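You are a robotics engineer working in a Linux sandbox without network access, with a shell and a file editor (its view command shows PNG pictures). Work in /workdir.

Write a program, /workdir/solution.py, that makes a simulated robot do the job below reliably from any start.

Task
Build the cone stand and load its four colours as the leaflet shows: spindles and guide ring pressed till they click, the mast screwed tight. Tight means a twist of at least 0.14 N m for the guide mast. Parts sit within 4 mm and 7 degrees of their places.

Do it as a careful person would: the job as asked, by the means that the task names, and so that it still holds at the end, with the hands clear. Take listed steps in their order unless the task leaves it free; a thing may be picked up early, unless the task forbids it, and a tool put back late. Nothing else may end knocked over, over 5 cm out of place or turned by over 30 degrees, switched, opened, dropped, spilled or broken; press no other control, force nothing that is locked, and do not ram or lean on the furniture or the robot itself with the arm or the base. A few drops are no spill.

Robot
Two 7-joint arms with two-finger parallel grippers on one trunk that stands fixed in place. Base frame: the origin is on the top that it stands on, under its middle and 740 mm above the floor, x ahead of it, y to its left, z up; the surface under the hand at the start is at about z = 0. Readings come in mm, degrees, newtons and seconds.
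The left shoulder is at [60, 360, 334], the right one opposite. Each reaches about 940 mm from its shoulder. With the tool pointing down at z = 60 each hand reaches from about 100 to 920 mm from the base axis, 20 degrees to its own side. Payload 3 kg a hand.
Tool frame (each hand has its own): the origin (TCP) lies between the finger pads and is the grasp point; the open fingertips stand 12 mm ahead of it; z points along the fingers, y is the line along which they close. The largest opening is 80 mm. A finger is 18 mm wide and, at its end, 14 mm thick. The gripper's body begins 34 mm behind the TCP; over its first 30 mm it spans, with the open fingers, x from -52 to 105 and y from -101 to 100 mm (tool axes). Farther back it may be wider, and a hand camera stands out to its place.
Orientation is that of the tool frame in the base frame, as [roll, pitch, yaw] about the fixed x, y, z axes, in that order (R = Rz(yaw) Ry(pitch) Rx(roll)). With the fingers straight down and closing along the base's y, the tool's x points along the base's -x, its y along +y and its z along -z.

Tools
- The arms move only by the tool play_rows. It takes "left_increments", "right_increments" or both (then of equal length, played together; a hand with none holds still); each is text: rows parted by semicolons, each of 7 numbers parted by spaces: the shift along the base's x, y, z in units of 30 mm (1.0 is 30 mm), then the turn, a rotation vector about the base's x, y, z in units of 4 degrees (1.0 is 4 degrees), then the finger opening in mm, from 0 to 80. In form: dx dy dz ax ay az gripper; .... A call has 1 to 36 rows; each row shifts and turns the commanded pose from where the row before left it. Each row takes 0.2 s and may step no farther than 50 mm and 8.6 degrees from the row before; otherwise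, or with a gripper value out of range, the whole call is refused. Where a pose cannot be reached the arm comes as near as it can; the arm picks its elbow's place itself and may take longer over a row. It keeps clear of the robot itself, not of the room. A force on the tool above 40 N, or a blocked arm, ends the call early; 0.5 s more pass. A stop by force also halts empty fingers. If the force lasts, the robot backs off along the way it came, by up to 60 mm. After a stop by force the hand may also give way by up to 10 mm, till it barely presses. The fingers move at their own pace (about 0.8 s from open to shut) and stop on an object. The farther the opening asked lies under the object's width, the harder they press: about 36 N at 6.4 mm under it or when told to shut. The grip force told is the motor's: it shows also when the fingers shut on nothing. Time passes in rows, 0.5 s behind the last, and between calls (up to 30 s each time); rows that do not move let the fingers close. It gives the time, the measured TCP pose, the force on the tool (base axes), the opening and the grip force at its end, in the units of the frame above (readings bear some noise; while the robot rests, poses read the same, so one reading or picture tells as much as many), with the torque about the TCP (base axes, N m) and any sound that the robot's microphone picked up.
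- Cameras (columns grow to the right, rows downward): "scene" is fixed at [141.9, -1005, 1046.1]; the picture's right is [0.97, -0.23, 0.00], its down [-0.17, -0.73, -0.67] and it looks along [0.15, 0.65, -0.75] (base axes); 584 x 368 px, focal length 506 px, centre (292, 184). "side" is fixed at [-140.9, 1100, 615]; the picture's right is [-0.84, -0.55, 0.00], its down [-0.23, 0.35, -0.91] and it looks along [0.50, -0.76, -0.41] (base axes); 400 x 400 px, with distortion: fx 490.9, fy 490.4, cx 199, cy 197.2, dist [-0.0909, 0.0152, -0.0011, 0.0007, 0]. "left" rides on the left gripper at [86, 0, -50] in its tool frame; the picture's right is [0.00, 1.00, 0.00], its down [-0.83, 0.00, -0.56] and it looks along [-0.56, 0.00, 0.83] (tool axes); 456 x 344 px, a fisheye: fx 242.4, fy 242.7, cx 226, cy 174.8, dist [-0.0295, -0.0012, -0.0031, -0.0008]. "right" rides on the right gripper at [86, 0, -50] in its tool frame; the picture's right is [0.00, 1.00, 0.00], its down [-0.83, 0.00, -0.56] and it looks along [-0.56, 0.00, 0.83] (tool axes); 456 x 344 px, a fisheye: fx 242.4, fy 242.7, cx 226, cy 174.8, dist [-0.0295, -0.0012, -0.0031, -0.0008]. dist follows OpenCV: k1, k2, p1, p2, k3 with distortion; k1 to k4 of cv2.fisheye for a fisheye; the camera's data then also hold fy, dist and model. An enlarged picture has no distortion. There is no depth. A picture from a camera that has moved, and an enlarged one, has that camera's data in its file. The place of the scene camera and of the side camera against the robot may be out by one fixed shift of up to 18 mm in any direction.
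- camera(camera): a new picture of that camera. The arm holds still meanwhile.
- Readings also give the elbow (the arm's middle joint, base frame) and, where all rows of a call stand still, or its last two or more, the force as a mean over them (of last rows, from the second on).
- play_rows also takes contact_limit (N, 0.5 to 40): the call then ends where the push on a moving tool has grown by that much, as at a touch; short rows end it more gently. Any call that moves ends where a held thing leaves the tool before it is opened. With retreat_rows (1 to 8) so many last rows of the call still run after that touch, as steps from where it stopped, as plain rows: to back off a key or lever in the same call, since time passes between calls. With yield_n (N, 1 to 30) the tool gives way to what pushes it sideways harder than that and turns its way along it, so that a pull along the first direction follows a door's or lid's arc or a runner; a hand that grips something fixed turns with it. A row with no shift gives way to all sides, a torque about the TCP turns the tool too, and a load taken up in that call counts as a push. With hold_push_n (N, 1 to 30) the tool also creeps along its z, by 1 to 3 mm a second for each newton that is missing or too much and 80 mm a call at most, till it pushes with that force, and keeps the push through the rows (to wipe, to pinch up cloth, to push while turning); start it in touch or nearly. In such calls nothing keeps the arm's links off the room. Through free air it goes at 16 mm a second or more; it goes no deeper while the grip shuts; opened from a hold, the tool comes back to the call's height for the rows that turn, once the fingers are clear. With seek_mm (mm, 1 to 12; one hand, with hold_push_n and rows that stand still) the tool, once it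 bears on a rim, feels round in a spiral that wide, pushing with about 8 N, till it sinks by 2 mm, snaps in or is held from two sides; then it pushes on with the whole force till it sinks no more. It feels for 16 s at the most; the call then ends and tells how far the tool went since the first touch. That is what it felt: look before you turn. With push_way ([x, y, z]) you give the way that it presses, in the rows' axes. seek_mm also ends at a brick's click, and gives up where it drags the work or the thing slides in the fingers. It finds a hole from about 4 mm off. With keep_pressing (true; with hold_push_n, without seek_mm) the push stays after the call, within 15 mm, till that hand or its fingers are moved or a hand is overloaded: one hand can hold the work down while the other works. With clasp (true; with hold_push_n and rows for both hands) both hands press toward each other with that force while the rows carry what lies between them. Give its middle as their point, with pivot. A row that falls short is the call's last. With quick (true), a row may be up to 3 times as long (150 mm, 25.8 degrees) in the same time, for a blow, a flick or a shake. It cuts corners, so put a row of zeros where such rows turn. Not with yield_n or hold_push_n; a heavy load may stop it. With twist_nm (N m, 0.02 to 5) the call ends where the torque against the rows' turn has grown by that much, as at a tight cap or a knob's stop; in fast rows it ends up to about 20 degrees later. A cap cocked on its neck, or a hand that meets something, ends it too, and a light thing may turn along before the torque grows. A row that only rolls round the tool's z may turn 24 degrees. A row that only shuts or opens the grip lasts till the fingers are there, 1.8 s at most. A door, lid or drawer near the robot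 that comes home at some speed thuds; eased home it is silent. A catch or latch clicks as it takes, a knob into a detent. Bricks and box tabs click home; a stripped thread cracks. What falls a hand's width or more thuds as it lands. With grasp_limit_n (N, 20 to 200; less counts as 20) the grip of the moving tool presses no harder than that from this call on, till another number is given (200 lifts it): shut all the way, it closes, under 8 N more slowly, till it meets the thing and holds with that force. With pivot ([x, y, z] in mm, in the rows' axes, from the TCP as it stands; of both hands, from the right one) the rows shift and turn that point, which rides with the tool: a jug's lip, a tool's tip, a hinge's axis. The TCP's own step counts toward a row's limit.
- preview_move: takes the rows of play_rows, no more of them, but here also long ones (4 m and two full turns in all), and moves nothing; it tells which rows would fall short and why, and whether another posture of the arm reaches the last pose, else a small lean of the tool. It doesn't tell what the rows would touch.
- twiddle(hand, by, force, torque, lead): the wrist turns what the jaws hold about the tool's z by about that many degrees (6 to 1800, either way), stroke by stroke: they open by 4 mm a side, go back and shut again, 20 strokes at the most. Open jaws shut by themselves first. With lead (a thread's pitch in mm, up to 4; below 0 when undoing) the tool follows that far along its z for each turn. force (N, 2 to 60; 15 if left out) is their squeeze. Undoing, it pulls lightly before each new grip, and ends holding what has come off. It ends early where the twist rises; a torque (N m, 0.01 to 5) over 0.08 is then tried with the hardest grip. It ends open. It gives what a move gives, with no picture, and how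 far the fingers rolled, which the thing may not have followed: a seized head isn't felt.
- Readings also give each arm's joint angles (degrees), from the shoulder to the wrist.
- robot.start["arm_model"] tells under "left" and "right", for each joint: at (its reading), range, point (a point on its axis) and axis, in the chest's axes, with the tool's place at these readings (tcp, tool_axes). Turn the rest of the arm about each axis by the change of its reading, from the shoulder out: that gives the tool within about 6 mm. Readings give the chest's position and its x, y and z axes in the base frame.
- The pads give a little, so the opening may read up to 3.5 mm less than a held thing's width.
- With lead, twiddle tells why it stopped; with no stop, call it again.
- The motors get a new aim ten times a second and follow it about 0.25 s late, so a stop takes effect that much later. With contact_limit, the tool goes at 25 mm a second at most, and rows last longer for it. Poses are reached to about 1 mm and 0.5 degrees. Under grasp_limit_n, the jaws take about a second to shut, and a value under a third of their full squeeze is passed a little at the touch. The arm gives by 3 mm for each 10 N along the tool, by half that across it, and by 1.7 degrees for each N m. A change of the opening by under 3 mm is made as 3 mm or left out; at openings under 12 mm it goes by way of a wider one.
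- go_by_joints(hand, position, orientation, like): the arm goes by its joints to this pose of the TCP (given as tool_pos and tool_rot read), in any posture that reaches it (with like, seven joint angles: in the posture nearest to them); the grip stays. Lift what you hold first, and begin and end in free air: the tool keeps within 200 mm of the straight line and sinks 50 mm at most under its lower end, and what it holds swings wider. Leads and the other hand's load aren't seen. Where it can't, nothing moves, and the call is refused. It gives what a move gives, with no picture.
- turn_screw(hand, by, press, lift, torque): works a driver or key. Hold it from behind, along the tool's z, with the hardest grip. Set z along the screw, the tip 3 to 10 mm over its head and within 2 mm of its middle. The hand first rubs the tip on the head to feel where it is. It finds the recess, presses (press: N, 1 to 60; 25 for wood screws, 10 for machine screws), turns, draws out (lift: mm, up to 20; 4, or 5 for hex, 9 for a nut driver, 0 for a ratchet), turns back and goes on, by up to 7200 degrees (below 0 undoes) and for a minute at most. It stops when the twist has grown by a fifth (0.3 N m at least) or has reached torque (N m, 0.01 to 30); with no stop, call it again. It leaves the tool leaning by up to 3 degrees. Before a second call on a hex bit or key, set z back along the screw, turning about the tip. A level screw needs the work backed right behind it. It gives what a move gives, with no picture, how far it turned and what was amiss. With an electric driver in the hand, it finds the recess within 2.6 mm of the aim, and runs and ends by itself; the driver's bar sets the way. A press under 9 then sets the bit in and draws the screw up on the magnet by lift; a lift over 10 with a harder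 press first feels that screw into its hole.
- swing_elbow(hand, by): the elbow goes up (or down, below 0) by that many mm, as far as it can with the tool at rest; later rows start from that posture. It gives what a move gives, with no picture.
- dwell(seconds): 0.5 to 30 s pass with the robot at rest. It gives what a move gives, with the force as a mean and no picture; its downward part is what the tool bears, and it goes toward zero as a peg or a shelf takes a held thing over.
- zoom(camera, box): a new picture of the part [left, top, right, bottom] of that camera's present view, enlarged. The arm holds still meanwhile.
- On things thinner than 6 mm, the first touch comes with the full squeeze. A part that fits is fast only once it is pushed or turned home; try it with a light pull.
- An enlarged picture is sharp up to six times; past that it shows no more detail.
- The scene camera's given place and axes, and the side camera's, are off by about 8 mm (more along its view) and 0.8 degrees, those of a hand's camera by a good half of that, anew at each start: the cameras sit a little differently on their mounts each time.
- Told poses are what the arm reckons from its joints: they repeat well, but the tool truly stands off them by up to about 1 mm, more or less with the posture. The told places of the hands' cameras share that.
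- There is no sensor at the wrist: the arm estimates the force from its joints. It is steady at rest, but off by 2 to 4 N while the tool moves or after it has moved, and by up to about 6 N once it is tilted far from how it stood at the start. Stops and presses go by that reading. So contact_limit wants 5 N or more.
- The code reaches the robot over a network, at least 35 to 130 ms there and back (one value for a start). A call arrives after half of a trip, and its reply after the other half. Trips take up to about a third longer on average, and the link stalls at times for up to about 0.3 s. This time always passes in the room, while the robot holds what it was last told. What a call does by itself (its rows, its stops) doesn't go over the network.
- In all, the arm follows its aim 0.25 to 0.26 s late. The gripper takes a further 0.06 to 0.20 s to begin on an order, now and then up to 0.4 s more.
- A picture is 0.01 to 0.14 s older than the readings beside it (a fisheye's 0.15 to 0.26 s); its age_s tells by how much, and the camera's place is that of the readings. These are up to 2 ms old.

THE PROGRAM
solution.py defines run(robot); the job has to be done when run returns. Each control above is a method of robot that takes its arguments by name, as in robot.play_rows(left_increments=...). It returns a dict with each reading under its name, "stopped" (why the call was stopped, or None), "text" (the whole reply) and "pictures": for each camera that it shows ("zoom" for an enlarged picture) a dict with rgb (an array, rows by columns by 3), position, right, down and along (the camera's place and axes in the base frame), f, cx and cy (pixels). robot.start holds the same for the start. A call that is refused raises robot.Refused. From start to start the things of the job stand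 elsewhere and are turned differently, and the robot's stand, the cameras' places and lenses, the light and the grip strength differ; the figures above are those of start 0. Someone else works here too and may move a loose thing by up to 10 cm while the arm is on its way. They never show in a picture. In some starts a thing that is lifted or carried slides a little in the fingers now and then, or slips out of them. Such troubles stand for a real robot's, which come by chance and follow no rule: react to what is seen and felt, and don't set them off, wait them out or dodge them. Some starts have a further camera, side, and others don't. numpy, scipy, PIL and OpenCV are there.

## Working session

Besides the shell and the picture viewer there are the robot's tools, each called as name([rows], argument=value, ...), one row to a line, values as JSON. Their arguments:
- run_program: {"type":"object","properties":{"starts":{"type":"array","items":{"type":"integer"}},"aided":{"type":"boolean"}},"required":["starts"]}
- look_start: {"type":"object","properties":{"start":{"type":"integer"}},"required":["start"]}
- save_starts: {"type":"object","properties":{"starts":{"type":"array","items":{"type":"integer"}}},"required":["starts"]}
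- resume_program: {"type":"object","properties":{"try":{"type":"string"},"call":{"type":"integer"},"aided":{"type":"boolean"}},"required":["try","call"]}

Start 0 reads:
t: 0.0
left_tool_pos: [566.6, 361.2, 248.2]
left_tool_rot: [180.0, 0.0, -179.9]
left_contact_force: [0.0, 0.0, 0.0]
left_wrist_torque: [0.0, 0.0, 0.0]
left_width: 80.0
left_grasp_force: 0.1
left_joint angles: [-0.3, -0.7, 0.1, 132.8, 0.1, 48.0, -0.1]
left_elbow: [138.0, 360.0, 650.8]
right_tool_pos: [542.5, -61.2, 248.6]
right_tool_rot: [-180.0, 0.0, -180.0]
right_contact_force: [0.0, 0.0, 0.0]
right_wrist_torque: [0.0, 0.0, 0.0]
right_width: 80.0
right_grasp_force: 0.1
right_joint angles: [58.5, 9.8, -27.5, 120.3, 5.8, 51.1, 27.7]
right_elbow: [158.1, -272.0, 632.8]
chest position: [0.2, 0.0, 334.1]
chest axes: [[1.0, 0.0, 0.0], [0.0, 1.0, 0.0], [0.0, 0.0, 1.0]]
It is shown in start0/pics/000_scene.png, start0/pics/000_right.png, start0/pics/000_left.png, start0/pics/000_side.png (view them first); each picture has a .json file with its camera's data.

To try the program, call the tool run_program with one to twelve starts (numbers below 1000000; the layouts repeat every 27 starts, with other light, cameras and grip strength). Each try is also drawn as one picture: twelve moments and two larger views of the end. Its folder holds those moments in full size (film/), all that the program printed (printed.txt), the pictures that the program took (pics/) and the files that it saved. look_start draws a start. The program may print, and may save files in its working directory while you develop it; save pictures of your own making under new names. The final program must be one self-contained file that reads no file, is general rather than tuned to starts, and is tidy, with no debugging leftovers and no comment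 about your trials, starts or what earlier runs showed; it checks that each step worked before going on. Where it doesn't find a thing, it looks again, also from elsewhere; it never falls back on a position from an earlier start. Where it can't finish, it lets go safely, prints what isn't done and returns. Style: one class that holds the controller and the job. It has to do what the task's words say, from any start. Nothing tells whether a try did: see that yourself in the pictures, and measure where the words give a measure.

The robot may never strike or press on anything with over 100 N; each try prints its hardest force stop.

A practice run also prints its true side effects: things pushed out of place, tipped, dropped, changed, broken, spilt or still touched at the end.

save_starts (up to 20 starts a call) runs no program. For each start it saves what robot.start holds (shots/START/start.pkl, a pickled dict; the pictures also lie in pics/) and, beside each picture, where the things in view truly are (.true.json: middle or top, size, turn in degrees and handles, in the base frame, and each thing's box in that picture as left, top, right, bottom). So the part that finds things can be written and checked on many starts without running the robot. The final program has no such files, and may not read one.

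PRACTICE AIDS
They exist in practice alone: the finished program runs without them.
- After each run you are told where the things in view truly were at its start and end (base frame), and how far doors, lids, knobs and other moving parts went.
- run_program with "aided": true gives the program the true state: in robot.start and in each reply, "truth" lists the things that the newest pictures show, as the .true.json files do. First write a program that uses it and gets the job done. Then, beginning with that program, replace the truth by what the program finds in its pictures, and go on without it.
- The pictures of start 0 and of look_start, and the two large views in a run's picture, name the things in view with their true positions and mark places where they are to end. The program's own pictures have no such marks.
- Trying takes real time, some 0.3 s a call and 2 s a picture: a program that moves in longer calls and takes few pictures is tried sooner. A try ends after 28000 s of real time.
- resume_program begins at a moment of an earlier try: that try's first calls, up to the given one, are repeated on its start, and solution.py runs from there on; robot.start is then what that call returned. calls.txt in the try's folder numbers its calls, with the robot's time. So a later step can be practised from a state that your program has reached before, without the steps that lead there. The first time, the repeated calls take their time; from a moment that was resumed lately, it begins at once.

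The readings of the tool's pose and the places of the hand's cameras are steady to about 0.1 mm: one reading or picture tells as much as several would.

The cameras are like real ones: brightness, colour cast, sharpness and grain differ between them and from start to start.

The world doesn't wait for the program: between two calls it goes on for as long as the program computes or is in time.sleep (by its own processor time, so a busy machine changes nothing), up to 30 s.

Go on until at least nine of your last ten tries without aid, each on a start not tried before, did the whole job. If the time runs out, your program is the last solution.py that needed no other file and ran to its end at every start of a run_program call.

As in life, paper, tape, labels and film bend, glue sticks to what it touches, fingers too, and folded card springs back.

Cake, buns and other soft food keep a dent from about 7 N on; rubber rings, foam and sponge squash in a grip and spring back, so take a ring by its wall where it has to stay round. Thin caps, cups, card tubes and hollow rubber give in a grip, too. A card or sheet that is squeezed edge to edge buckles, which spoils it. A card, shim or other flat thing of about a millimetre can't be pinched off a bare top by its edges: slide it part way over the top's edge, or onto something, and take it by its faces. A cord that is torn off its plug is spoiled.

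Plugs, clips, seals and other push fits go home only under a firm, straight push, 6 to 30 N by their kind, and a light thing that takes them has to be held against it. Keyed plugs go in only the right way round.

```bash
cd /workdir; ls -laR . | head -60; cat start0/pics/*.json; nproc; free -g; python3 -c "import cv2, numpy, scipy; print(cv2.__version__, numpy.__version__, scipy.__version__)"
```

```text
.:
total 16
drwxr-xr-x  4 agent agent 4096 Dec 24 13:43 .
drwxr-xr-x 22 root  root  4096 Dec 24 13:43 ..
drwxr-xr-x  2 agent agent 4096 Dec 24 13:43 pics
drwxr-xr-x  3 agent agent 4096 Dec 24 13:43 start0

./pics:
total 8
drwxr-xr-x 2 agent agent 4096 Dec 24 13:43 .
drwxr-xr-x 4 agent agent 4096 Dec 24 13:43 ..

./start0:
total 12
drwxr-xr-x 3 agent agent 4096 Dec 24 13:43 .
drwxr-xr-x 4 agent agent 4096 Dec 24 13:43 ..
drwxr-xr-x 2 agent agent 4096 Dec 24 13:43 pics

./start0/pics:
total 1040
drwxr-xr-x 2 agent agent   4096 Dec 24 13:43 .
drwxr-xr-x 3 agent agent   4096 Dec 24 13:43 ..
-rw-r--r-- 1 agent agent    269 Jan  1  1970 000_left.json
-rw-r--r-- 1 agent agent 208672 Jan  1  1970 000_left.png
-rw-r--r-- 1 agent agent    272 Jan  1  1970 000_right.json
-rw-r--r-- 1 agent agent 227785 Jan  1  1970 000_right.png
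-rw-r--r-- 1 agent agent    198 Jan  1  1970 000_scene.json
-rw-r--r-- 1 agent agent 360378 Jan  1  1970 000_scene.png
-rw-r--r-- 1 agent agent    275 Jan  1  1970 000_side.json
-rw-r--r-- 1 agent agent 241150 Jan  1  1970 000_side.png
{"position": [481.0, 362.0, 297.3], "right": [-0.0007, 1.0, 0.0001], "down": [0.8265, 0.0006, 0.563], "along": [0.563, 0.0005, -0.8265], "f": 242.4, "cx": 226.0, "cy": 174.8, "fy": 242.7, "dist": [-0.0295, -0.0012, -0.0031, -0.0008], "model": "fisheye", "age_s": 0.225}{"position": [457.0, -61.1, 298.5], "right": [0.0007, 1.0, 0.0004], "down": [0.8263, -0.0008, 0.5633], "along": [0.5633, -0.0001, -0.8263], "f": 242.4, "cx": 226.0, "cy": 174.8, "fy": 242.7, "dist": [-0.0295, -0.0012, -0.0031, -0.0008], "model": "fisheye", "age_s": 0.206}{"position": [141.9, -1005.0, 1046.1], "right": [0.9742, -0.2256, 0.0], "down": [-0.1684, -0.7273, -0.6653], "along": [0.1501, 0.6482, -0.7465], "f": 505.5, "cx": 292.0, "cy": 184.0, "age_s": 0.107}{"position": [-140.9, 1100.0, 615.0], "right": [-0.8376, -0.5463, 0.0], "down": [-0.2267, 0.3476, -0.9098], "along": [0.497, -0.7621, -0.415], "f": 490.9, "cx": 199.0, "cy": 197.2, "fy": 490.4, "dist": [-0.0909, 0.0152, -0.0011, 0.0007, 0], "model": "radial", "age_s": 0.096}2
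               total        used        free      shared  buff/cache   available
Mem:               3           0           3           0           0           3
Swap:              0           0           0
4.12.0 2.3.5 1.16.1
```

View /workdir/start0/pics/000_scene.png

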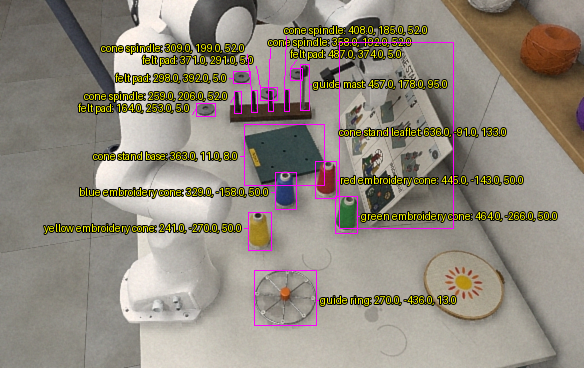

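View /workdir/start0/pics/000_right.png

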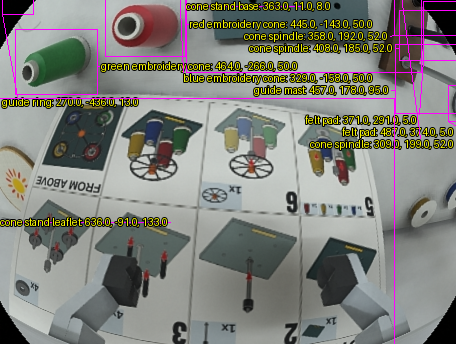

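View /workdir/start0/pics/000_left.png

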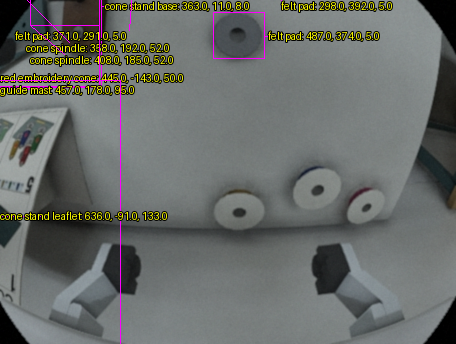

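View /workdir/start0/pics/000_side.png

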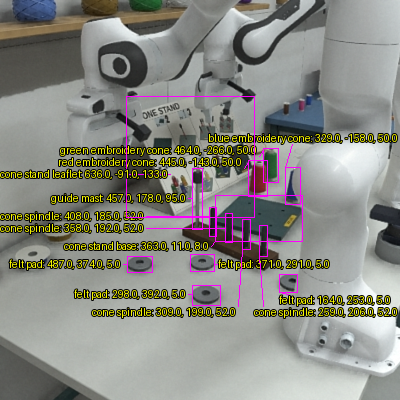

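save_starts(starts=[0,1,2,3,4,5,6,7,8,9,10,11,12,13,14,15,16,17,18,19])

```text
shots/0: start.pkl, pics/000_scene.true.json, pics/000_right.true.json, pics/000_left.true.json, pics/000_side.true.json
shots/1: start.pkl, pics/000_scene.true.json, pics/000_right.true.json, pics/000_left.true.json, pics/000_side.true.json
shots/2: start.pkl, pics/000_scene.true.json, pics/000_right.true.json, pics/000_left.true.json, pics/000_side.true.json
shots/3: start.pkl, pics/000_scene.true.json, pics/000_right.true.json, pics/000_left.true.json, pics/000_side.true.json
shots/4: start.pkl, pics/000_scene.true.json, pics/000_right.true.json, pics/000_left.true.json, pics/000_side.true.json
shots/5: start.pkl, pics/000_scene.true.json, pics/000_right.true.json, pics/000_left.true.json, pics/000_side.true.json
shots/6: start.pkl, pics/000_scene.true.json, pics/000_right.true.json, pics/000_left.true.json, pics/000_side.true.json
shots/7: start.pkl, pics/000_scene.true.json, pics/000_right.true.json, pics/000_left.true.json, pics/000_side.true.json
shots/8: start.pkl, pics/000_scene.true.json, pics/000_right.true.json, pics/000_left.true.json, pics/000_side.true.json
shots/9: start.pkl, pics/000_scene.true.json, pics/000_right.true.json, pics/000_left.true.json, pics/000_side.true.json
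shots/10: start.pkl, pics/000_scene.true.json, pics/000_right.true.json, pics/000_left.true.json, pics/000_side.true.json
shots/11: start.pkl, pics/000_scene.true.json, pics/000_right.true.json, pics/000_left.true.json, pics/000_side.true.json
shots/12: start.pkl, pics/000_scene.true.json, pics/000_right.true.json, pics/000_left.true.json, pics/000_side.true.json
shots/13: start.pkl, pics/000_scene.true.json, pics/000_right.true.json, pics/000_left.true.json, pics/000_side.true.json
shots/14: start.pkl, pics/000_scene.true.json, pics/000_right.true.json, pics/000_left.true.json, pics/000_side.true.json
shots/15: start.pkl, pics/000_scene.true.json, pics/000_right.true.json, pics/000_left.true.json, pics/000_side.true.json
shots/16: start.pkl, pics/000_scene.true.json, pics/000_right.true.json, pics/000_left.true.json, pics/000_side.true.json
shots/17: start.pkl, pics/000_scene.true.json, pics/000_right.true.json, pics/000_left.true.json, pics/000_side.true.json
shots/18: start.pkl, pics/000_scene.true.json, pics/000_right.true.json, pics/000_left.true.json, pics/000_side.true.json
shots/19: start.pkl, pics/000_scene.true.json, pics/000_right.true.json, pics/000_left.true.json, pics/000_side.true.json
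```

save_starts(starts=[20,21,22,23,24,25,26,27,28,29,30,31,32,33,34,35,36,37,38,39])

```text
shots/20: start.pkl, pics/000_scene.true.json, pics/000_right.true.json, pics/000_left.true.json, pics/000_side.true.json
shots/21: start.pkl, pics/000_scene.true.json, pics/000_right.true.json, pics/000_left.true.json, pics/000_side.true.json
shots/22: start.pkl, pics/000_scene.true.json, pics/000_right.true.json, pics/000_left.true.json, pics/000_side.true.json
shots/23: start.pkl, pics/000_scene.true.json, pics/000_right.true.json, pics/000_left.true.json, pics/000_side.true.json
shots/24: start.pkl, pics/000_scene.true.json, pics/000_right.true.json, pics/000_left.true.json, pics/000_side.true.json
shots/25: start.pkl, pics/000_scene.true.json, pics/000_right.true.json, pics/000_left.true.json, pics/000_side.true.json
shots/26: start.pkl, pics/000_scene.true.json, pics/000_right.true.json, pics/000_left.true.json, pics/000_side.true.json
shots/27: start.pkl, pics/000_scene.true.json, pics/000_right.true.json, pics/000_left.true.json, pics/000_side.true.json
shots/28: start.pkl, pics/000_scene.true.json, pics/000_right.true.json, pics/000_left.true.json, pics/000_side.true.json
shots/29: start.pkl, pics/000_scene.true.json, pics/000_right.true.json, pics/000_left.true.json, pics/000_side.true.json
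shots/30: start.pkl, pics/000_scene.true.json, pics/000_right.true.json, pics/000_left.true.json, pics/000_side.true.json
shots/31: start.pkl, pics/000_scene.true.json, pics/000_right.true.json, pics/000_left.true.json, pics/000_side.true.json
shots/32: start.pkl, pics/000_scene.true.json, pics/000_right.true.json, pics/000_left.true.json, pics/000_side.true.json
shots/33: start.pkl, pics/000_scene.true.json, pics/000_right.true.json, pics/000_left.true.json, pics/000_side.true.json
shots/34: start.pkl, pics/000_scene.true.json, pics/000_right.true.json, pics/000_left.true.json, pics/000_side.true.json
shots/35: start.pkl, pics/000_scene.true.json, pics/000_right.true.json, pics/000_left.true.json, pics/000_side.true.json
shots/36: start.pkl, pics/000_scene.true.json, pics/000_right.true.json, pics/000_left.true.json, pics/000_side.true.json
shots/37: start.pkl, pics/000_scene.true.json, pics/000_right.true.json, pics/000_left.true.json, pics/000_side.true.json
shots/38: start.pkl, pics/000_scene.true.json, pics/000_right.true.json, pics/000_left.true.json, pics/000_side.true.json
shots/39: start.pkl, pics/000_scene.true.json, pics/000_right.true.json, pics/000_left.true.json, pics/000_side.true.json
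```

```bash
cd /workdir; ls shots/0 shots/0/pics; cat shots/0/pics/000_scene.true.json; echo; python3 -c "
import pickle
d=pickle.load(open('shots/0/start.pkl','rb'))
for k,v in d.items():
    if k=='pictures':
        for c,p in v.items(): print(c,{a:(b.shape if a=='rgb' else b) for a,b in p.items()})
    else: print(k,':',v)
"; pip list 2>/dev/null
```

```text
shots/0:
pics
start.pkl

shots/0/pics:
000_left.json
000_left.png
000_left.true.json
000_right.json
000_right.png
000_right.true.json
000_scene.json
000_scene.png
000_scene.true.json
000_side.json
000_side.png
000_side.true.json
{"time_s": 0.0, "things": [{"name": "cone stand base", "centre": [363.0, 11.0, 8.0], "size": [190.0, 190.0, 15.0], "yaw": -85.0, "tilt": 0, "foot_top_z": [0.0, 15.0], "box": [244, 124, 324, 185]}, {"name": "felt pad", "centre": [164.0, 253.0, 5.0], "size": [56.0, 56.0, 9.0], "yaw": -68.0, "tilt": 0, "foot_top_z": [0.0, 9.0], "box": [196, 103, 215, 116]}, {"name": "red embroidery cone", "centre": [445.0, -143.0, 50.0], "size": [56.0, 56.0, 100.0], "yaw": -72.0, "tilt": 0, "foot_top_z": [0.0, 100.0], "box": [315, 161, 336, 198]}, {"name": "felt pad", "centre": [298.0, 392.0, 5.0], "size": [56.0, 56.0, 9.0], "yaw": -55.0, "tilt": 0, "foot_top_z": [0.0, 9.0], "box": [233, 71, 250, 83]}, {"name": "yellow embroidery cone", "centre": [241.0, -270.0, 50.0], "size": [56.0, 56.0, 100.0], "yaw": -78.0, "tilt": 0, "foot_top_z": [0.0, 100.0], "box": [248, 212, 271, 250]}, {"name": "felt pad", "centre": [371.0, 291.0, 5.0], "size": [56.0, 56.0, 9.0], "yaw": -83.0, "tilt": 0, "foot_top_z": [0.0, 9.0], "box": [260, 87, 277, 100]}, {"name": "green embroidery cone", "centre": [464.0, -266.0, 50.0], "size": [56.0, 56.0, 100.0], "yaw": -76.0, "tilt": 0, "foot_top_z": [0.0, 100.0], "box": [335, 196, 357, 233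]}, {"name": "felt pad", "centre": [487.0, 374.0, 5.0], "size": [56.0, 56.0, 9.0], "yaw": -116.0, "tilt": 0, "foot_top_z": [0.0, 9.0], "box": [290, 68, 302, 80]}, {"name": "blue embroidery cone", "centre": [329.0, -158.0, 50.0], "size": [56.0, 56.0, 100.0], "yaw": -102.0, "tilt": 0, "foot_top_z": [0.0, 100.0], "box": [275, 172, 296, 209]}, {"name": "cone spindle", "centre": [259.0, 206.0, 52.0], "size": [17.0, 17.0, 84.0], "yaw": -98.0, "tilt": 0, "foot_top_z": [10.0, 94.0], "box": [234, 91, 241, 113]}, {"name": "cone spindle", "centre": [309.0, 199.0, 52.0], "size": [17.0, 17.0, 84.0], "yaw": -98.0, "tilt": 0, "foot_top_z": [10.0, 94.0], "box": [251, 90, 257, 112]}, {"name": "cone spindle", "centre": [358.0, 192.0, 52.0], "size": [17.0, 17.0, 84.0], "yaw": -98.0, "tilt": 0, "foot_top_z": [10.0, 94.0], "box": [268, 90, 273, 111]}, {"name": "cone spindle", "centre": [408.0, 185.0, 52.0], "size": [17.0, 17.0, 84.0], "yaw": -98.0, "tilt": 0, "foot_top_z": [10.0, 94.0], "box": [284, 89, 289, 111]}, {"name": "guide mast", "centre": [457.0, 178.0, 95.0], "size": [24.0, 24.0, 172.0], "yaw": -98.0, "tilt": 0, "foot_top_z": [9.0, 181.0], "box": [300, 64, 309, 110]}, {"name": "guide ring", "centre": [270.0, -436.0, 13.0], "size": [142.0, 142.0, 26.0], "yaw": -107.0, "tilt": 0, "foot_top_z": [0.0, 26.0], "box": [254, 270, 316, 325]}, {"name": "cone stand leaflet", "centre": [636.0, -91.0, 133.0], "size": [420.0, 193.0, 265.0], "yaw": -96.0, "tilt": 0, "foot_top_z": [0.0, 265.0], "box": [339, 42, 453, 228]}]}
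stopped : None
text : t: 0.0
left_tool_pos: [566.6, 361.2, 248.2]
left_tool_rot: [180.0, 0.0, -179.9]
left_contact_force: [0.0, 0.0, 0.0]
left_wrist_torque: [0.0, 0.0, 0.0]
left_width: 80.0
left_grasp_force: 0.1
left_joint angles: [-0.3, -0.7, 0.1, 132.8, 0.1, 48.0, -0.1]
left_elbow: [138.0, 360.0, 650.8]
right_tool_pos: [542.5, -61.2, 248.6]
right_tool_rot: [-180.0, 0.0, -180.0]
right_contact_force: [0.0, 0.0, 0.0]
right_wrist_torque: [0.0, 0.0, 0.0]
right_width: 80.0
right_grasp_force: 0.1
right_joint angles: [58.5, 9.8, -27.5, 120.3, 5.8, 51.1, 27.7]
right_elbow: [158.1, -272.0, 632.8]
chest position: [0.2, 0.0, 334.1]
chest axes: [[1.0, 0.0, 0.0], [0.0, 1.0, 0.0], [0.0, 0.0, 1.0]]
t : 0.0
left_tool_pos : [566.6, 361.2, 248.2]
left_tool_rot : [180.0, 0.0, -179.9]
left_contact_force : [0.0, 0.0, 0.0]
left_wrist_torque : [0.0, 0.0, 0.0]
left_width : 80.0
left_grasp_force : 0.1
left_joint angles : [-0.3, -0.7, 0.1, 132.8, 0.1, 48.0, -0.1]
left_elbow : [138.0, 360.0, 650.8]
right_tool_pos : [542.5, -61.2, 248.6]
right_tool_rot : [-180.0, 0.0, -180.0]
right_contact_force : [0.0, 0.0, 0.0]
right_wrist_torque : [0.0, 0.0, 0.0]
right_width : 80.0
right_grasp_force : 0.1
right_joint angles : [58.5, 9.8, -27.5, 120.3, 5.8, 51.1, 27.7]
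right_elbow : [158.1, -272.0, 632.8]
chest position : [0.2, 0.0, 334.1]
chest axes : [[1.0, 0.0, 0.0], [0.0, 1.0, 0.0], [0.0, 0.0, 1.0]]
scene {'position': array([  141.9, -1005. ,  1046.1]), 'right': array([ 0.9742, -0.2256,  0.    ]), 'down': array([-0.1684, -0.7273, -0.6653]), 'along': array([ 0.1501,  0.6482, -0.7465]), 'f': 505.5, 'cx': 292.0, 'cy': 184.0, 'age_s': 0.107, 'rgb': (368, 584, 3)}
right {'position': array([457. , -61.1, 298.5]), 'right': array([7.e-04, 1.e+00, 4.e-04]), 'down': array([ 8.263e-01, -8.000e-04,  5.633e-01]), 'along': array([ 5.633e-01, -1.000e-04, -8.263e-01]), 'f': 242.4, 'cx': 226.0, 'cy': 174.8, 'fy': 242.7, 'dist': array([-0.0295, -0.0012, -0.0031, -0.0008]), 'model': 'fisheye', 'age_s': 0.206, 'rgb': (344, 456, 3)}
left {'position': array([481. , 362. , 297.3]), 'right': array([-7.e-04,  1.e+00,  1.e-04]), 'down': array([8.265e-01, 6.000e-04, 5.630e-01]), 'along': array([ 5.630e-01,  5.000e-04, -8.265e-01]), 'f': 242.4, 'cx': 226.0, 'cy': 174.8, 'fy': 242.7, 'dist': array([-0.0295, -0.0012, -0.0031, -0.0008]), 'model': 'fisheye', 'age_s': 0.225, 'rgb': (344, 456, 3)}
side {'position': array([-140.9, 1100. ,  615. ]), 'right': array([-0.8376, -0.5463,  0.    ]), 'down': array([-0.2267,  0.3476, -0.9098]), 'along': array([ 0.497 , -0.7621, -0.415 ]), 'f': 490.9, 'cx': 199.0, 'cy': 197.2, 'fy': 490.4, 'dist': array([-0.0909,  0.0152, -0.0011,  0.0007,  0.    ]), 'model': 'radial', 'age_s': 0.096, 'rgb': (400, 400, 3)}
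arm_model : {'left': {'at': [-0.26, -0.75, 0.12, 132.79, 0.05, 47.97, -0.1], 'range': [[-164.0, 164.0], [-99.0, 99.0], [-164.0, 164.0], [6.0, 174.0], [-164.0, 164.0], [-33.0, 179.0], [-209.0, 119.0]], 'point': [[60.0, 360.0, 0.0], [60.0, 360.0, 0.0], [55.9, 360.0, 316.0], [138.4, 360.2, 317.1], [478.8, 361.0, 121.2], [478.8, 361.0, 121.2], [566.8, 361.2, 14.2]], 'axis': [[0.0, 0.0, -1.0], [-0.0046, 1.0, 0.0], [0.0131, 0.0001, -0.9999], [-0.0024, 1.0, 0.0], [-0.7426, -0.0018, 0.6697], [-0.0031, 1.0, -0.0007], [0.0002, 0.0007, 1.0]], 'slides': [False, False, False, False, False, False, False], 'tcp': [566.7, 361.1, -85.8], 'tool_axes': [[-1.0, -0.0013, 0.0002], [-0.0013, 1.0, -0.0007], [-0.0002, -0.0007, -1.0]]}, 'right': {'at': [58.47, 9.83, -27.45, 120.3, 5.79, 51.12, 27.74], 'range': [[-164.0, 164.0], [-99.0, 99.0], [-164.0, 164.0], [6.0, 174.0], [-164.0, 164.0], [-33.0, 179.0], [-209.0, 119.0]], 'point': [[60.0, -360.0, 0.0], [60.0, -360.0, 0.0], [88.2, -314.0, 311.4], [158.3, -272.4, 298.9], [464.7, -102.1, 121.6], [464.7, -102.1, 121.6], [542.5, -61.2, 14.6]], 'axis': [[0.0, 0.0, 1.0], [-0.8524, 0.5229, 0.0], [0.0893, 0.1455, 0.9853], [-0.5189, 0.8512, -0.0787], [0.6889, 0.3619, -0.628], [-0.4652, 0.8852, -0.0002], [-0.0002, -0.0004, -1.0]], 'slides': [False, False, False, False, False, False, False], 'tcp': [542.5, -61.2, -85.4], 'tool_axes': [[-1.0, 0.0003, 0.0002], [0.0003, 1.0, -0.0004], [-0.0002, -0.0004, -1.0]]}}
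```

```bash
cd /workdir; mkdir -p dev; python3 -c "
import cv2,numpy as np
for k in range(3):
    ims=[cv2.imread(f'shots/{i}/pics/000_scene.png') for i in range(9*k,9*k+9)]
    print([i.shape for i in ims])
    ims=[cv2.resize(i,(584,368)) for i in ims]
    for j,i in enumerate(ims): cv2.putText(i,str(9*k+j),(5,25),0,0.9,(0,0,255),2)
    cv2.imwrite(f'dev/m{k}.png',np.vstack([np.hstack(ims[3*r:3*r+3]) for r in range(3)]))
"
```

```text
[(368, 584, 3), (368, 584, 3), (368, 584, 3), (368, 584, 3), (368, 584, 3), (368, 584, 3), (368, 584, 3), (368, 584, 3), (368, 584, 3)]
[(368, 584, 3), (368, 584, 3), (368, 584, 3), (368, 584, 3), (368, 584, 3), (368, 584, 3), (368, 584, 3), (368, 584, 3), (368, 584, 3)]
[(368, 584, 3), (368, 584, 3), (368, 584, 3), (368, 584, 3), (368, 584, 3), (368, 584, 3), (368, 584, 3), (368, 584, 3), (368, 584, 3)]
```

View /workdir/dev/m0.png

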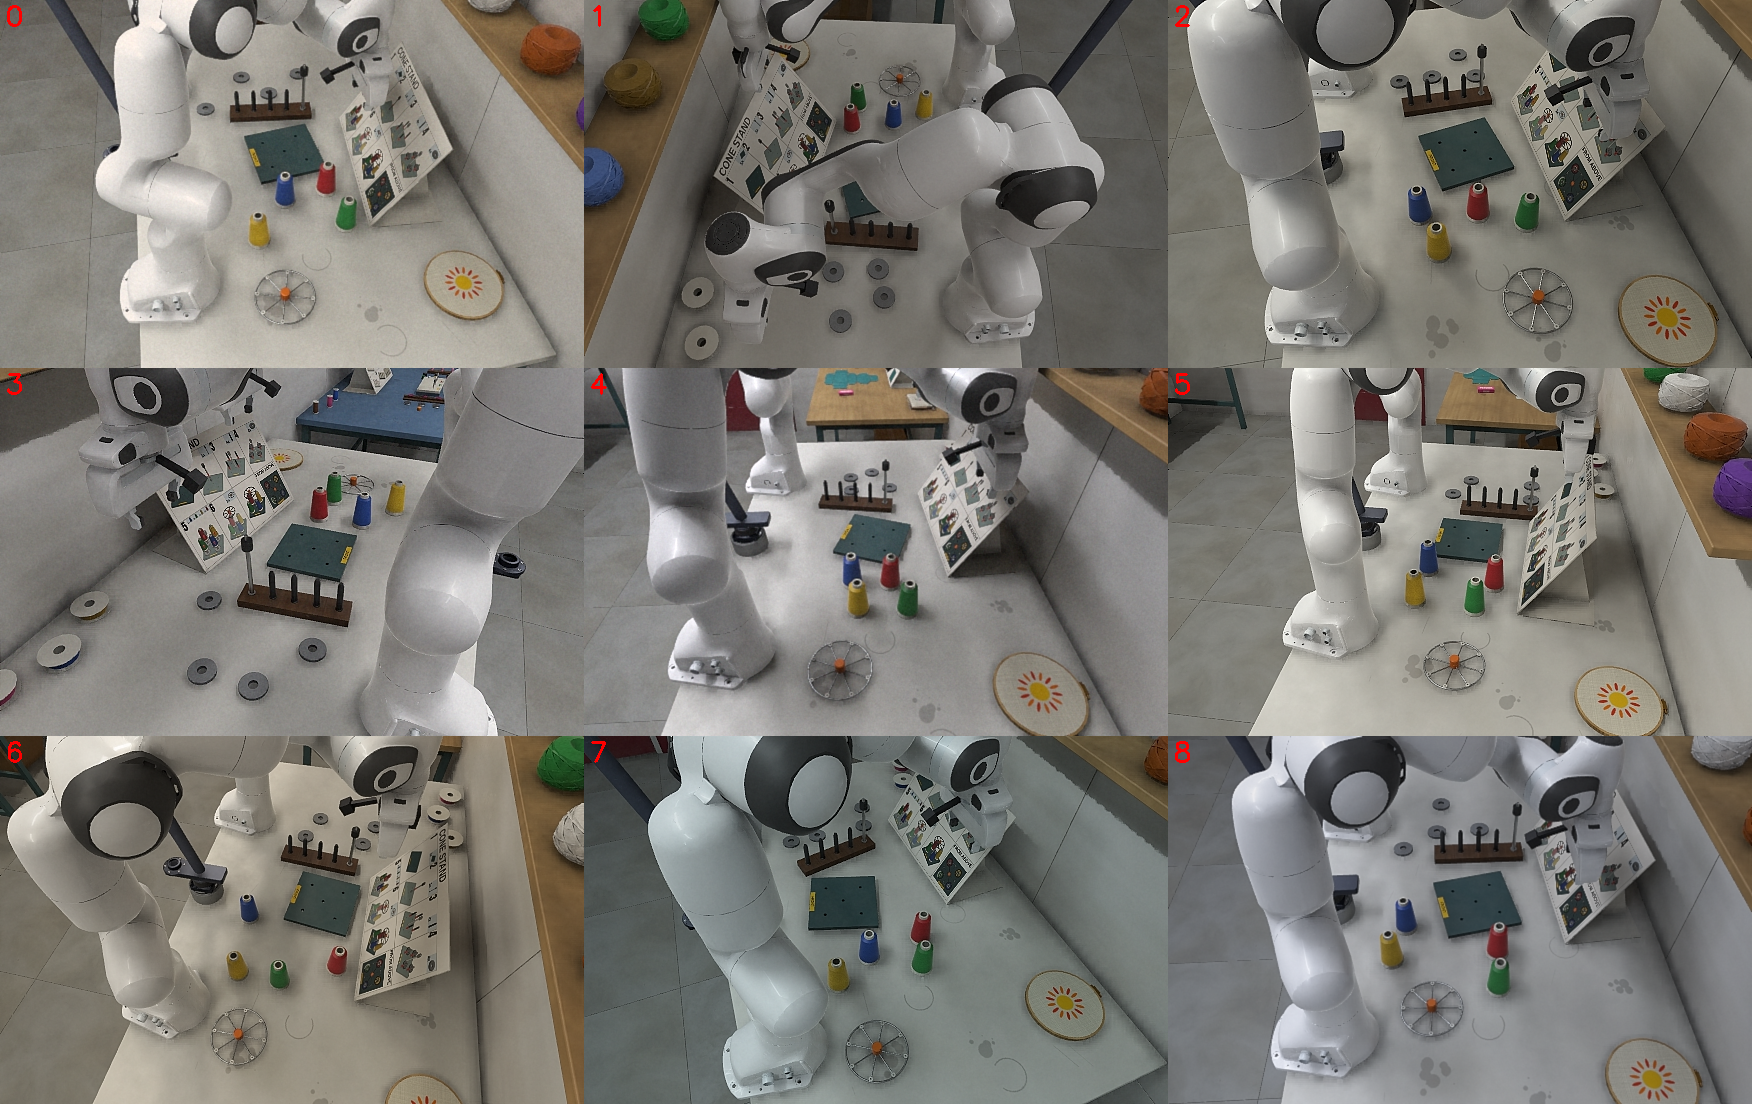

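View /workdir/dev/m1.png

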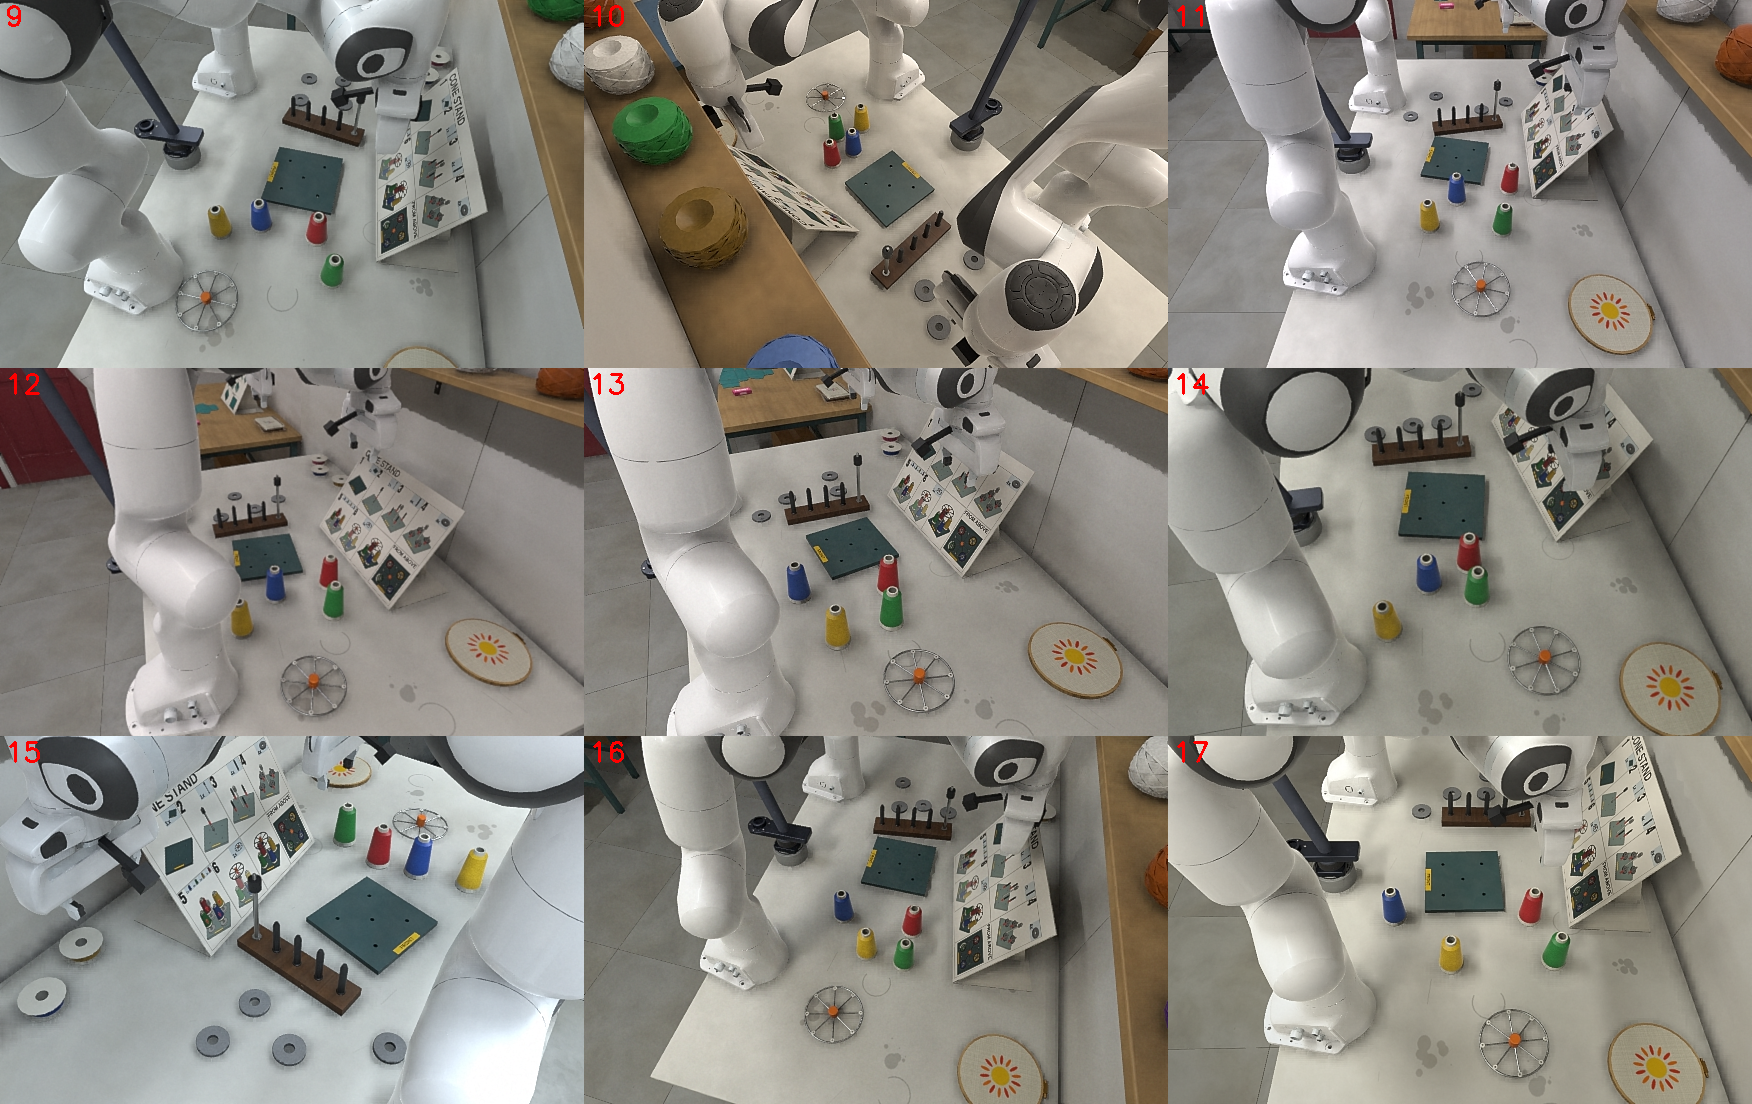

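View /workdir/dev/m2.png

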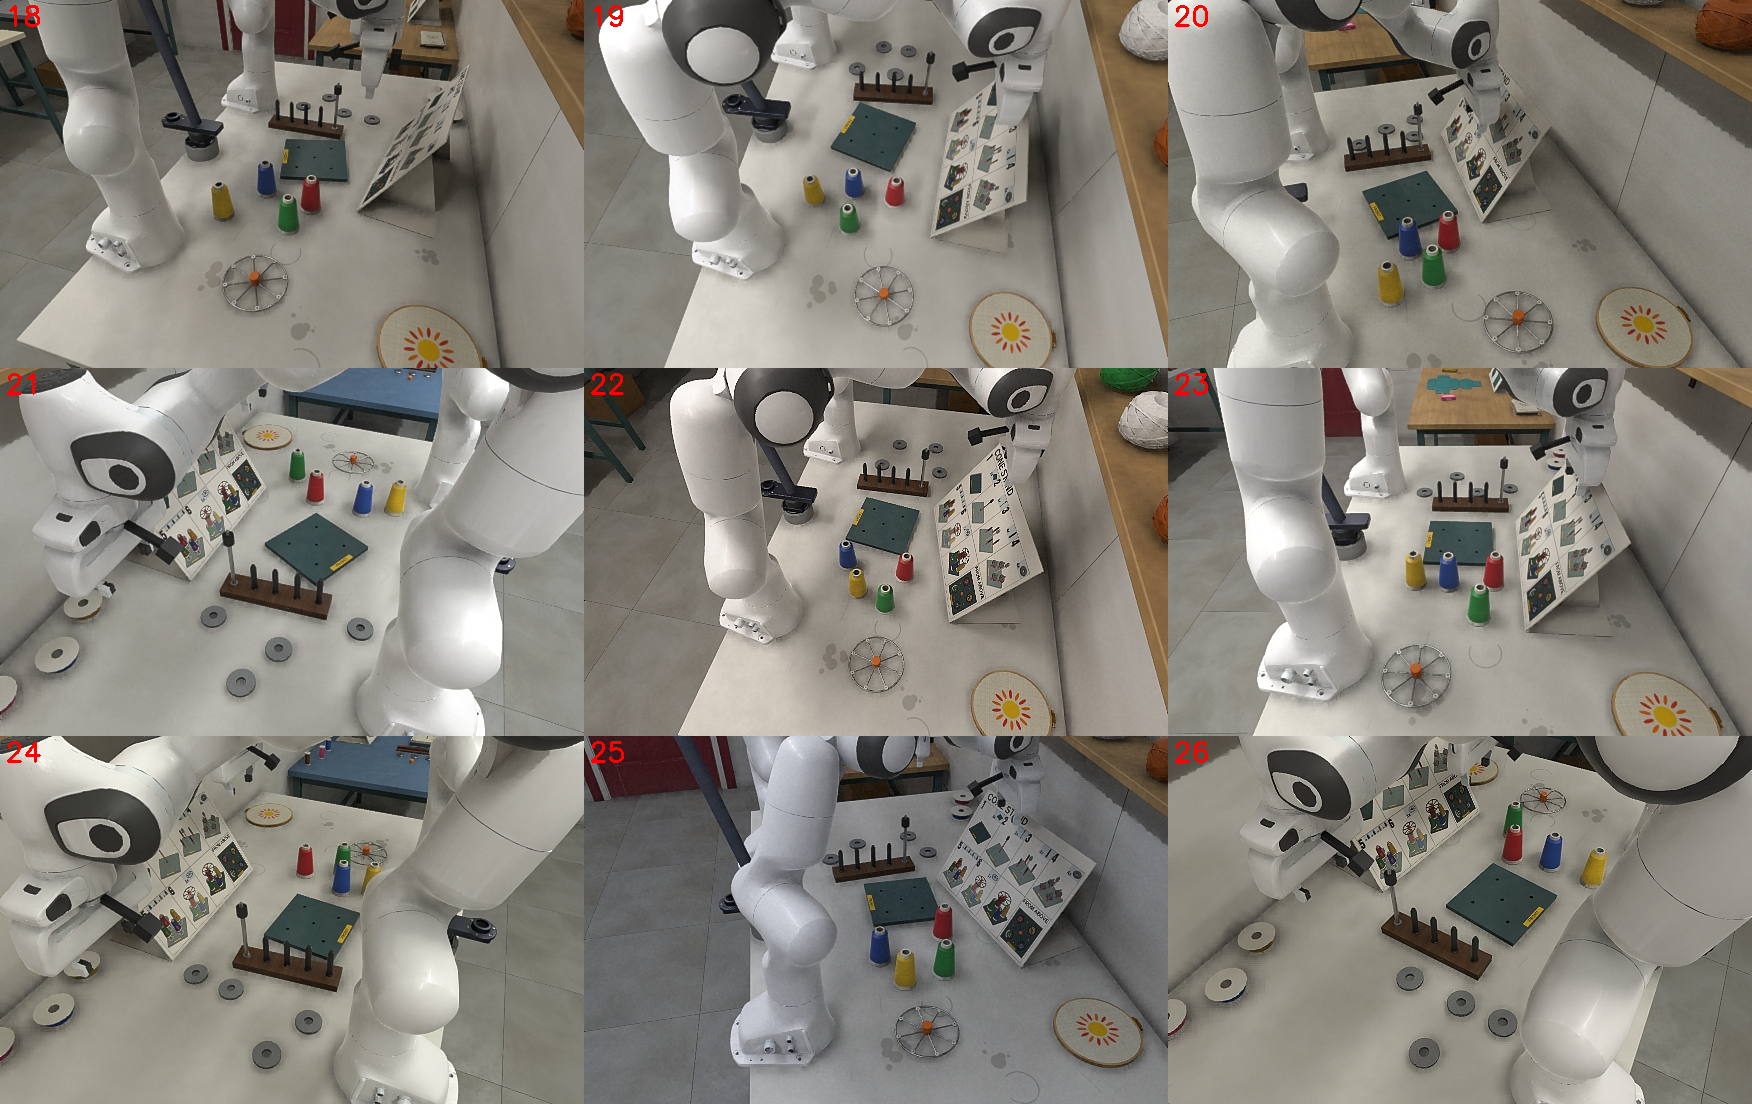

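```bash
cd /workdir; cat > dev/tab.py <<'E'
import json,pickle,glob,numpy as np
for s in range(40):
    d=pickle.load(open(f'shots/{s}/start.pkl','rb'))
    T={}
    for f in glob.glob(f'shots/{s}/pics/*.true.json'):
        for t in json.load(open(f))['things']:
            T[(t['name'],tuple(t['centre']))]=t
    def g(n): return [t for k,t in T.items() if n in k[0]]
    def p(t): return '(%d,%d)'%tuple(t['centre'][:2])
    b=g('base')[0]; l=g('leaflet')[0]
    print(s,'B',p(b),b['yaw'],b['foot_top_z'],'L',p(l),l['yaw'],'M',p(g('mast')[0]),g('mast')[0]['yaw'],'R',p(g('ring')[0]),'n',len(T),'cam',d['pictures']['scene']['position'].round().astype(int))
    print('    C',' '.join(t['name'][0]+p(t) for t in g('embroidery')),'P',' '.join(p(t) for t in g('pad')),'S',' '.join(p(t) for t in g('spindle')))
print(set((k[0],tuple(t['size'])) for k,t in T.items()))
E
python3 dev/tab.py
```

```text
0 B (363,11) -85.0 [0.0, 15.0] L (636,-91) -96.0 M (457,178) -98.0 R (270,-436) n 16 cam [  142 -1005  1046]
    C r(445,-143) y(241,-270) g(464,-266) b(329,-158) P (164,253) (298,392) (371,291) (487,374) S (259,206) (309,199) (358,192) (408,185)
1 B (326,19) -71.0 [0.0, 15.0] L (592,-13) -99.0 M (422,188) -91.0 R (273,-391) n 16 cam [ 259  776 1201]
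    C r(412,-185) y(190,-255) g(401,-272) b(284,-209) P (298,281) (278,355) (414,297) (381,422) S (222,191) (272,191) (322,190) (372,189)
2 B (361,-3) -77.0 [0.0, 15.0] L (631,-27) -85.0 M (439,202) -87.0 R (446,-416) n 16 cam [ 262 -754  848]
    C r(363,-190) y(263,-277) g(467,-232) b(232,-176) P (211,314) (309,319) (440,302) (401,415) S (239,192) (289,195) (339,197) (389,200)
3 B (359,-6) -86.0 [0.0, 15.0] L (638,-43) -98.0 M (427,211) -82.0 R (369,-410) n 16 cam [ 79 780 654]
    C r(405,-171) y(205,-291) g(396,-278) b(279,-185) P (248,296) (319,415) (515,256) (423,424) S (229,183) (279,190) (328,197) (378,204)
4 B (368,7) -110.0 [0.0, 15.0] L (647,53) -87.0 M (415,180) -99.0 R (278,-417) n 16 cam [ 345 -810  694]
    C r(405,-175) y(319,-259) g(440,-268) b(304,-167) P (300,289) (298,380) (441,299) (380,415) S (217,210) (267,202) (316,195) (366,187)
5 B (310,38) -93.0 [0.0, 15.0] L (574,-56) -94.0 M (493,211) -91.0 R (328,-436) n 16 cam [  414 -1155   884]
    C r(399,-155) y(201,-241) g(356,-250) b(215,-112) P (230,306) (283,408) (498,301) (500,398) S (293,215) (343,214) (393,213) (443,212)
6 B (362,31) -96.0 [0.0, 15.0] L (590,-50) -90.0 M (421,191) -94.0 R (228,-408) n 16 cam [ 409 -608  914]
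    C r(435,-173) y(176,-244) g(291,-245) b(156,-61) P (254,301) (290,399) (453,305) (489,397) S (221,203) (271,200) (321,197) (371,194)
7 B (292,-2) -108.0 [0.0, 15.0] L (658,99) -89.0 M (435,214) -79.0 R (224,-435) n 16 cam [  90 -734  853]
    C r(445,-190) y(198,-245) g(409,-275) b(296,-199) P (305,312) (217,313) (468,309) (499,407) S (239,176) (288,186) (337,195) (386,204)
8 B (364,2) -79.0 [0.0, 15.0] L (653,75) -86.0 M (484,192) -90.0 R (245,-302) n 16 cam [ 297 -880  990]
    C r(405,-155) y(152,-163) g(398,-255) b(184,-63) P (169,228) (268,298) (396,303) (284,433) S (284,193) (334,193) (384,193) (434,192)
9 B (358,-19) -93.0 [0.0, 15.0] L (654,-13) -87.0 M (480,169) -103.0 R (202,-391) n 16 cam [ 443 -636  837]
    C r(421,-186) y(181,-213) g(471,-285) b(276,-176) P (292,304) (303,418) (437,311) (421,427) S (285,214) (334,203) (383,192) (431,180)Traceback (most recent call last):
  File "/workdir/dev/tab.py", line 10, in <module>
    b=g('base')[0]; l=g('leaflet')[0]
                      ~~~~~~~~~~~~^^^
IndexError: list index out of range
```

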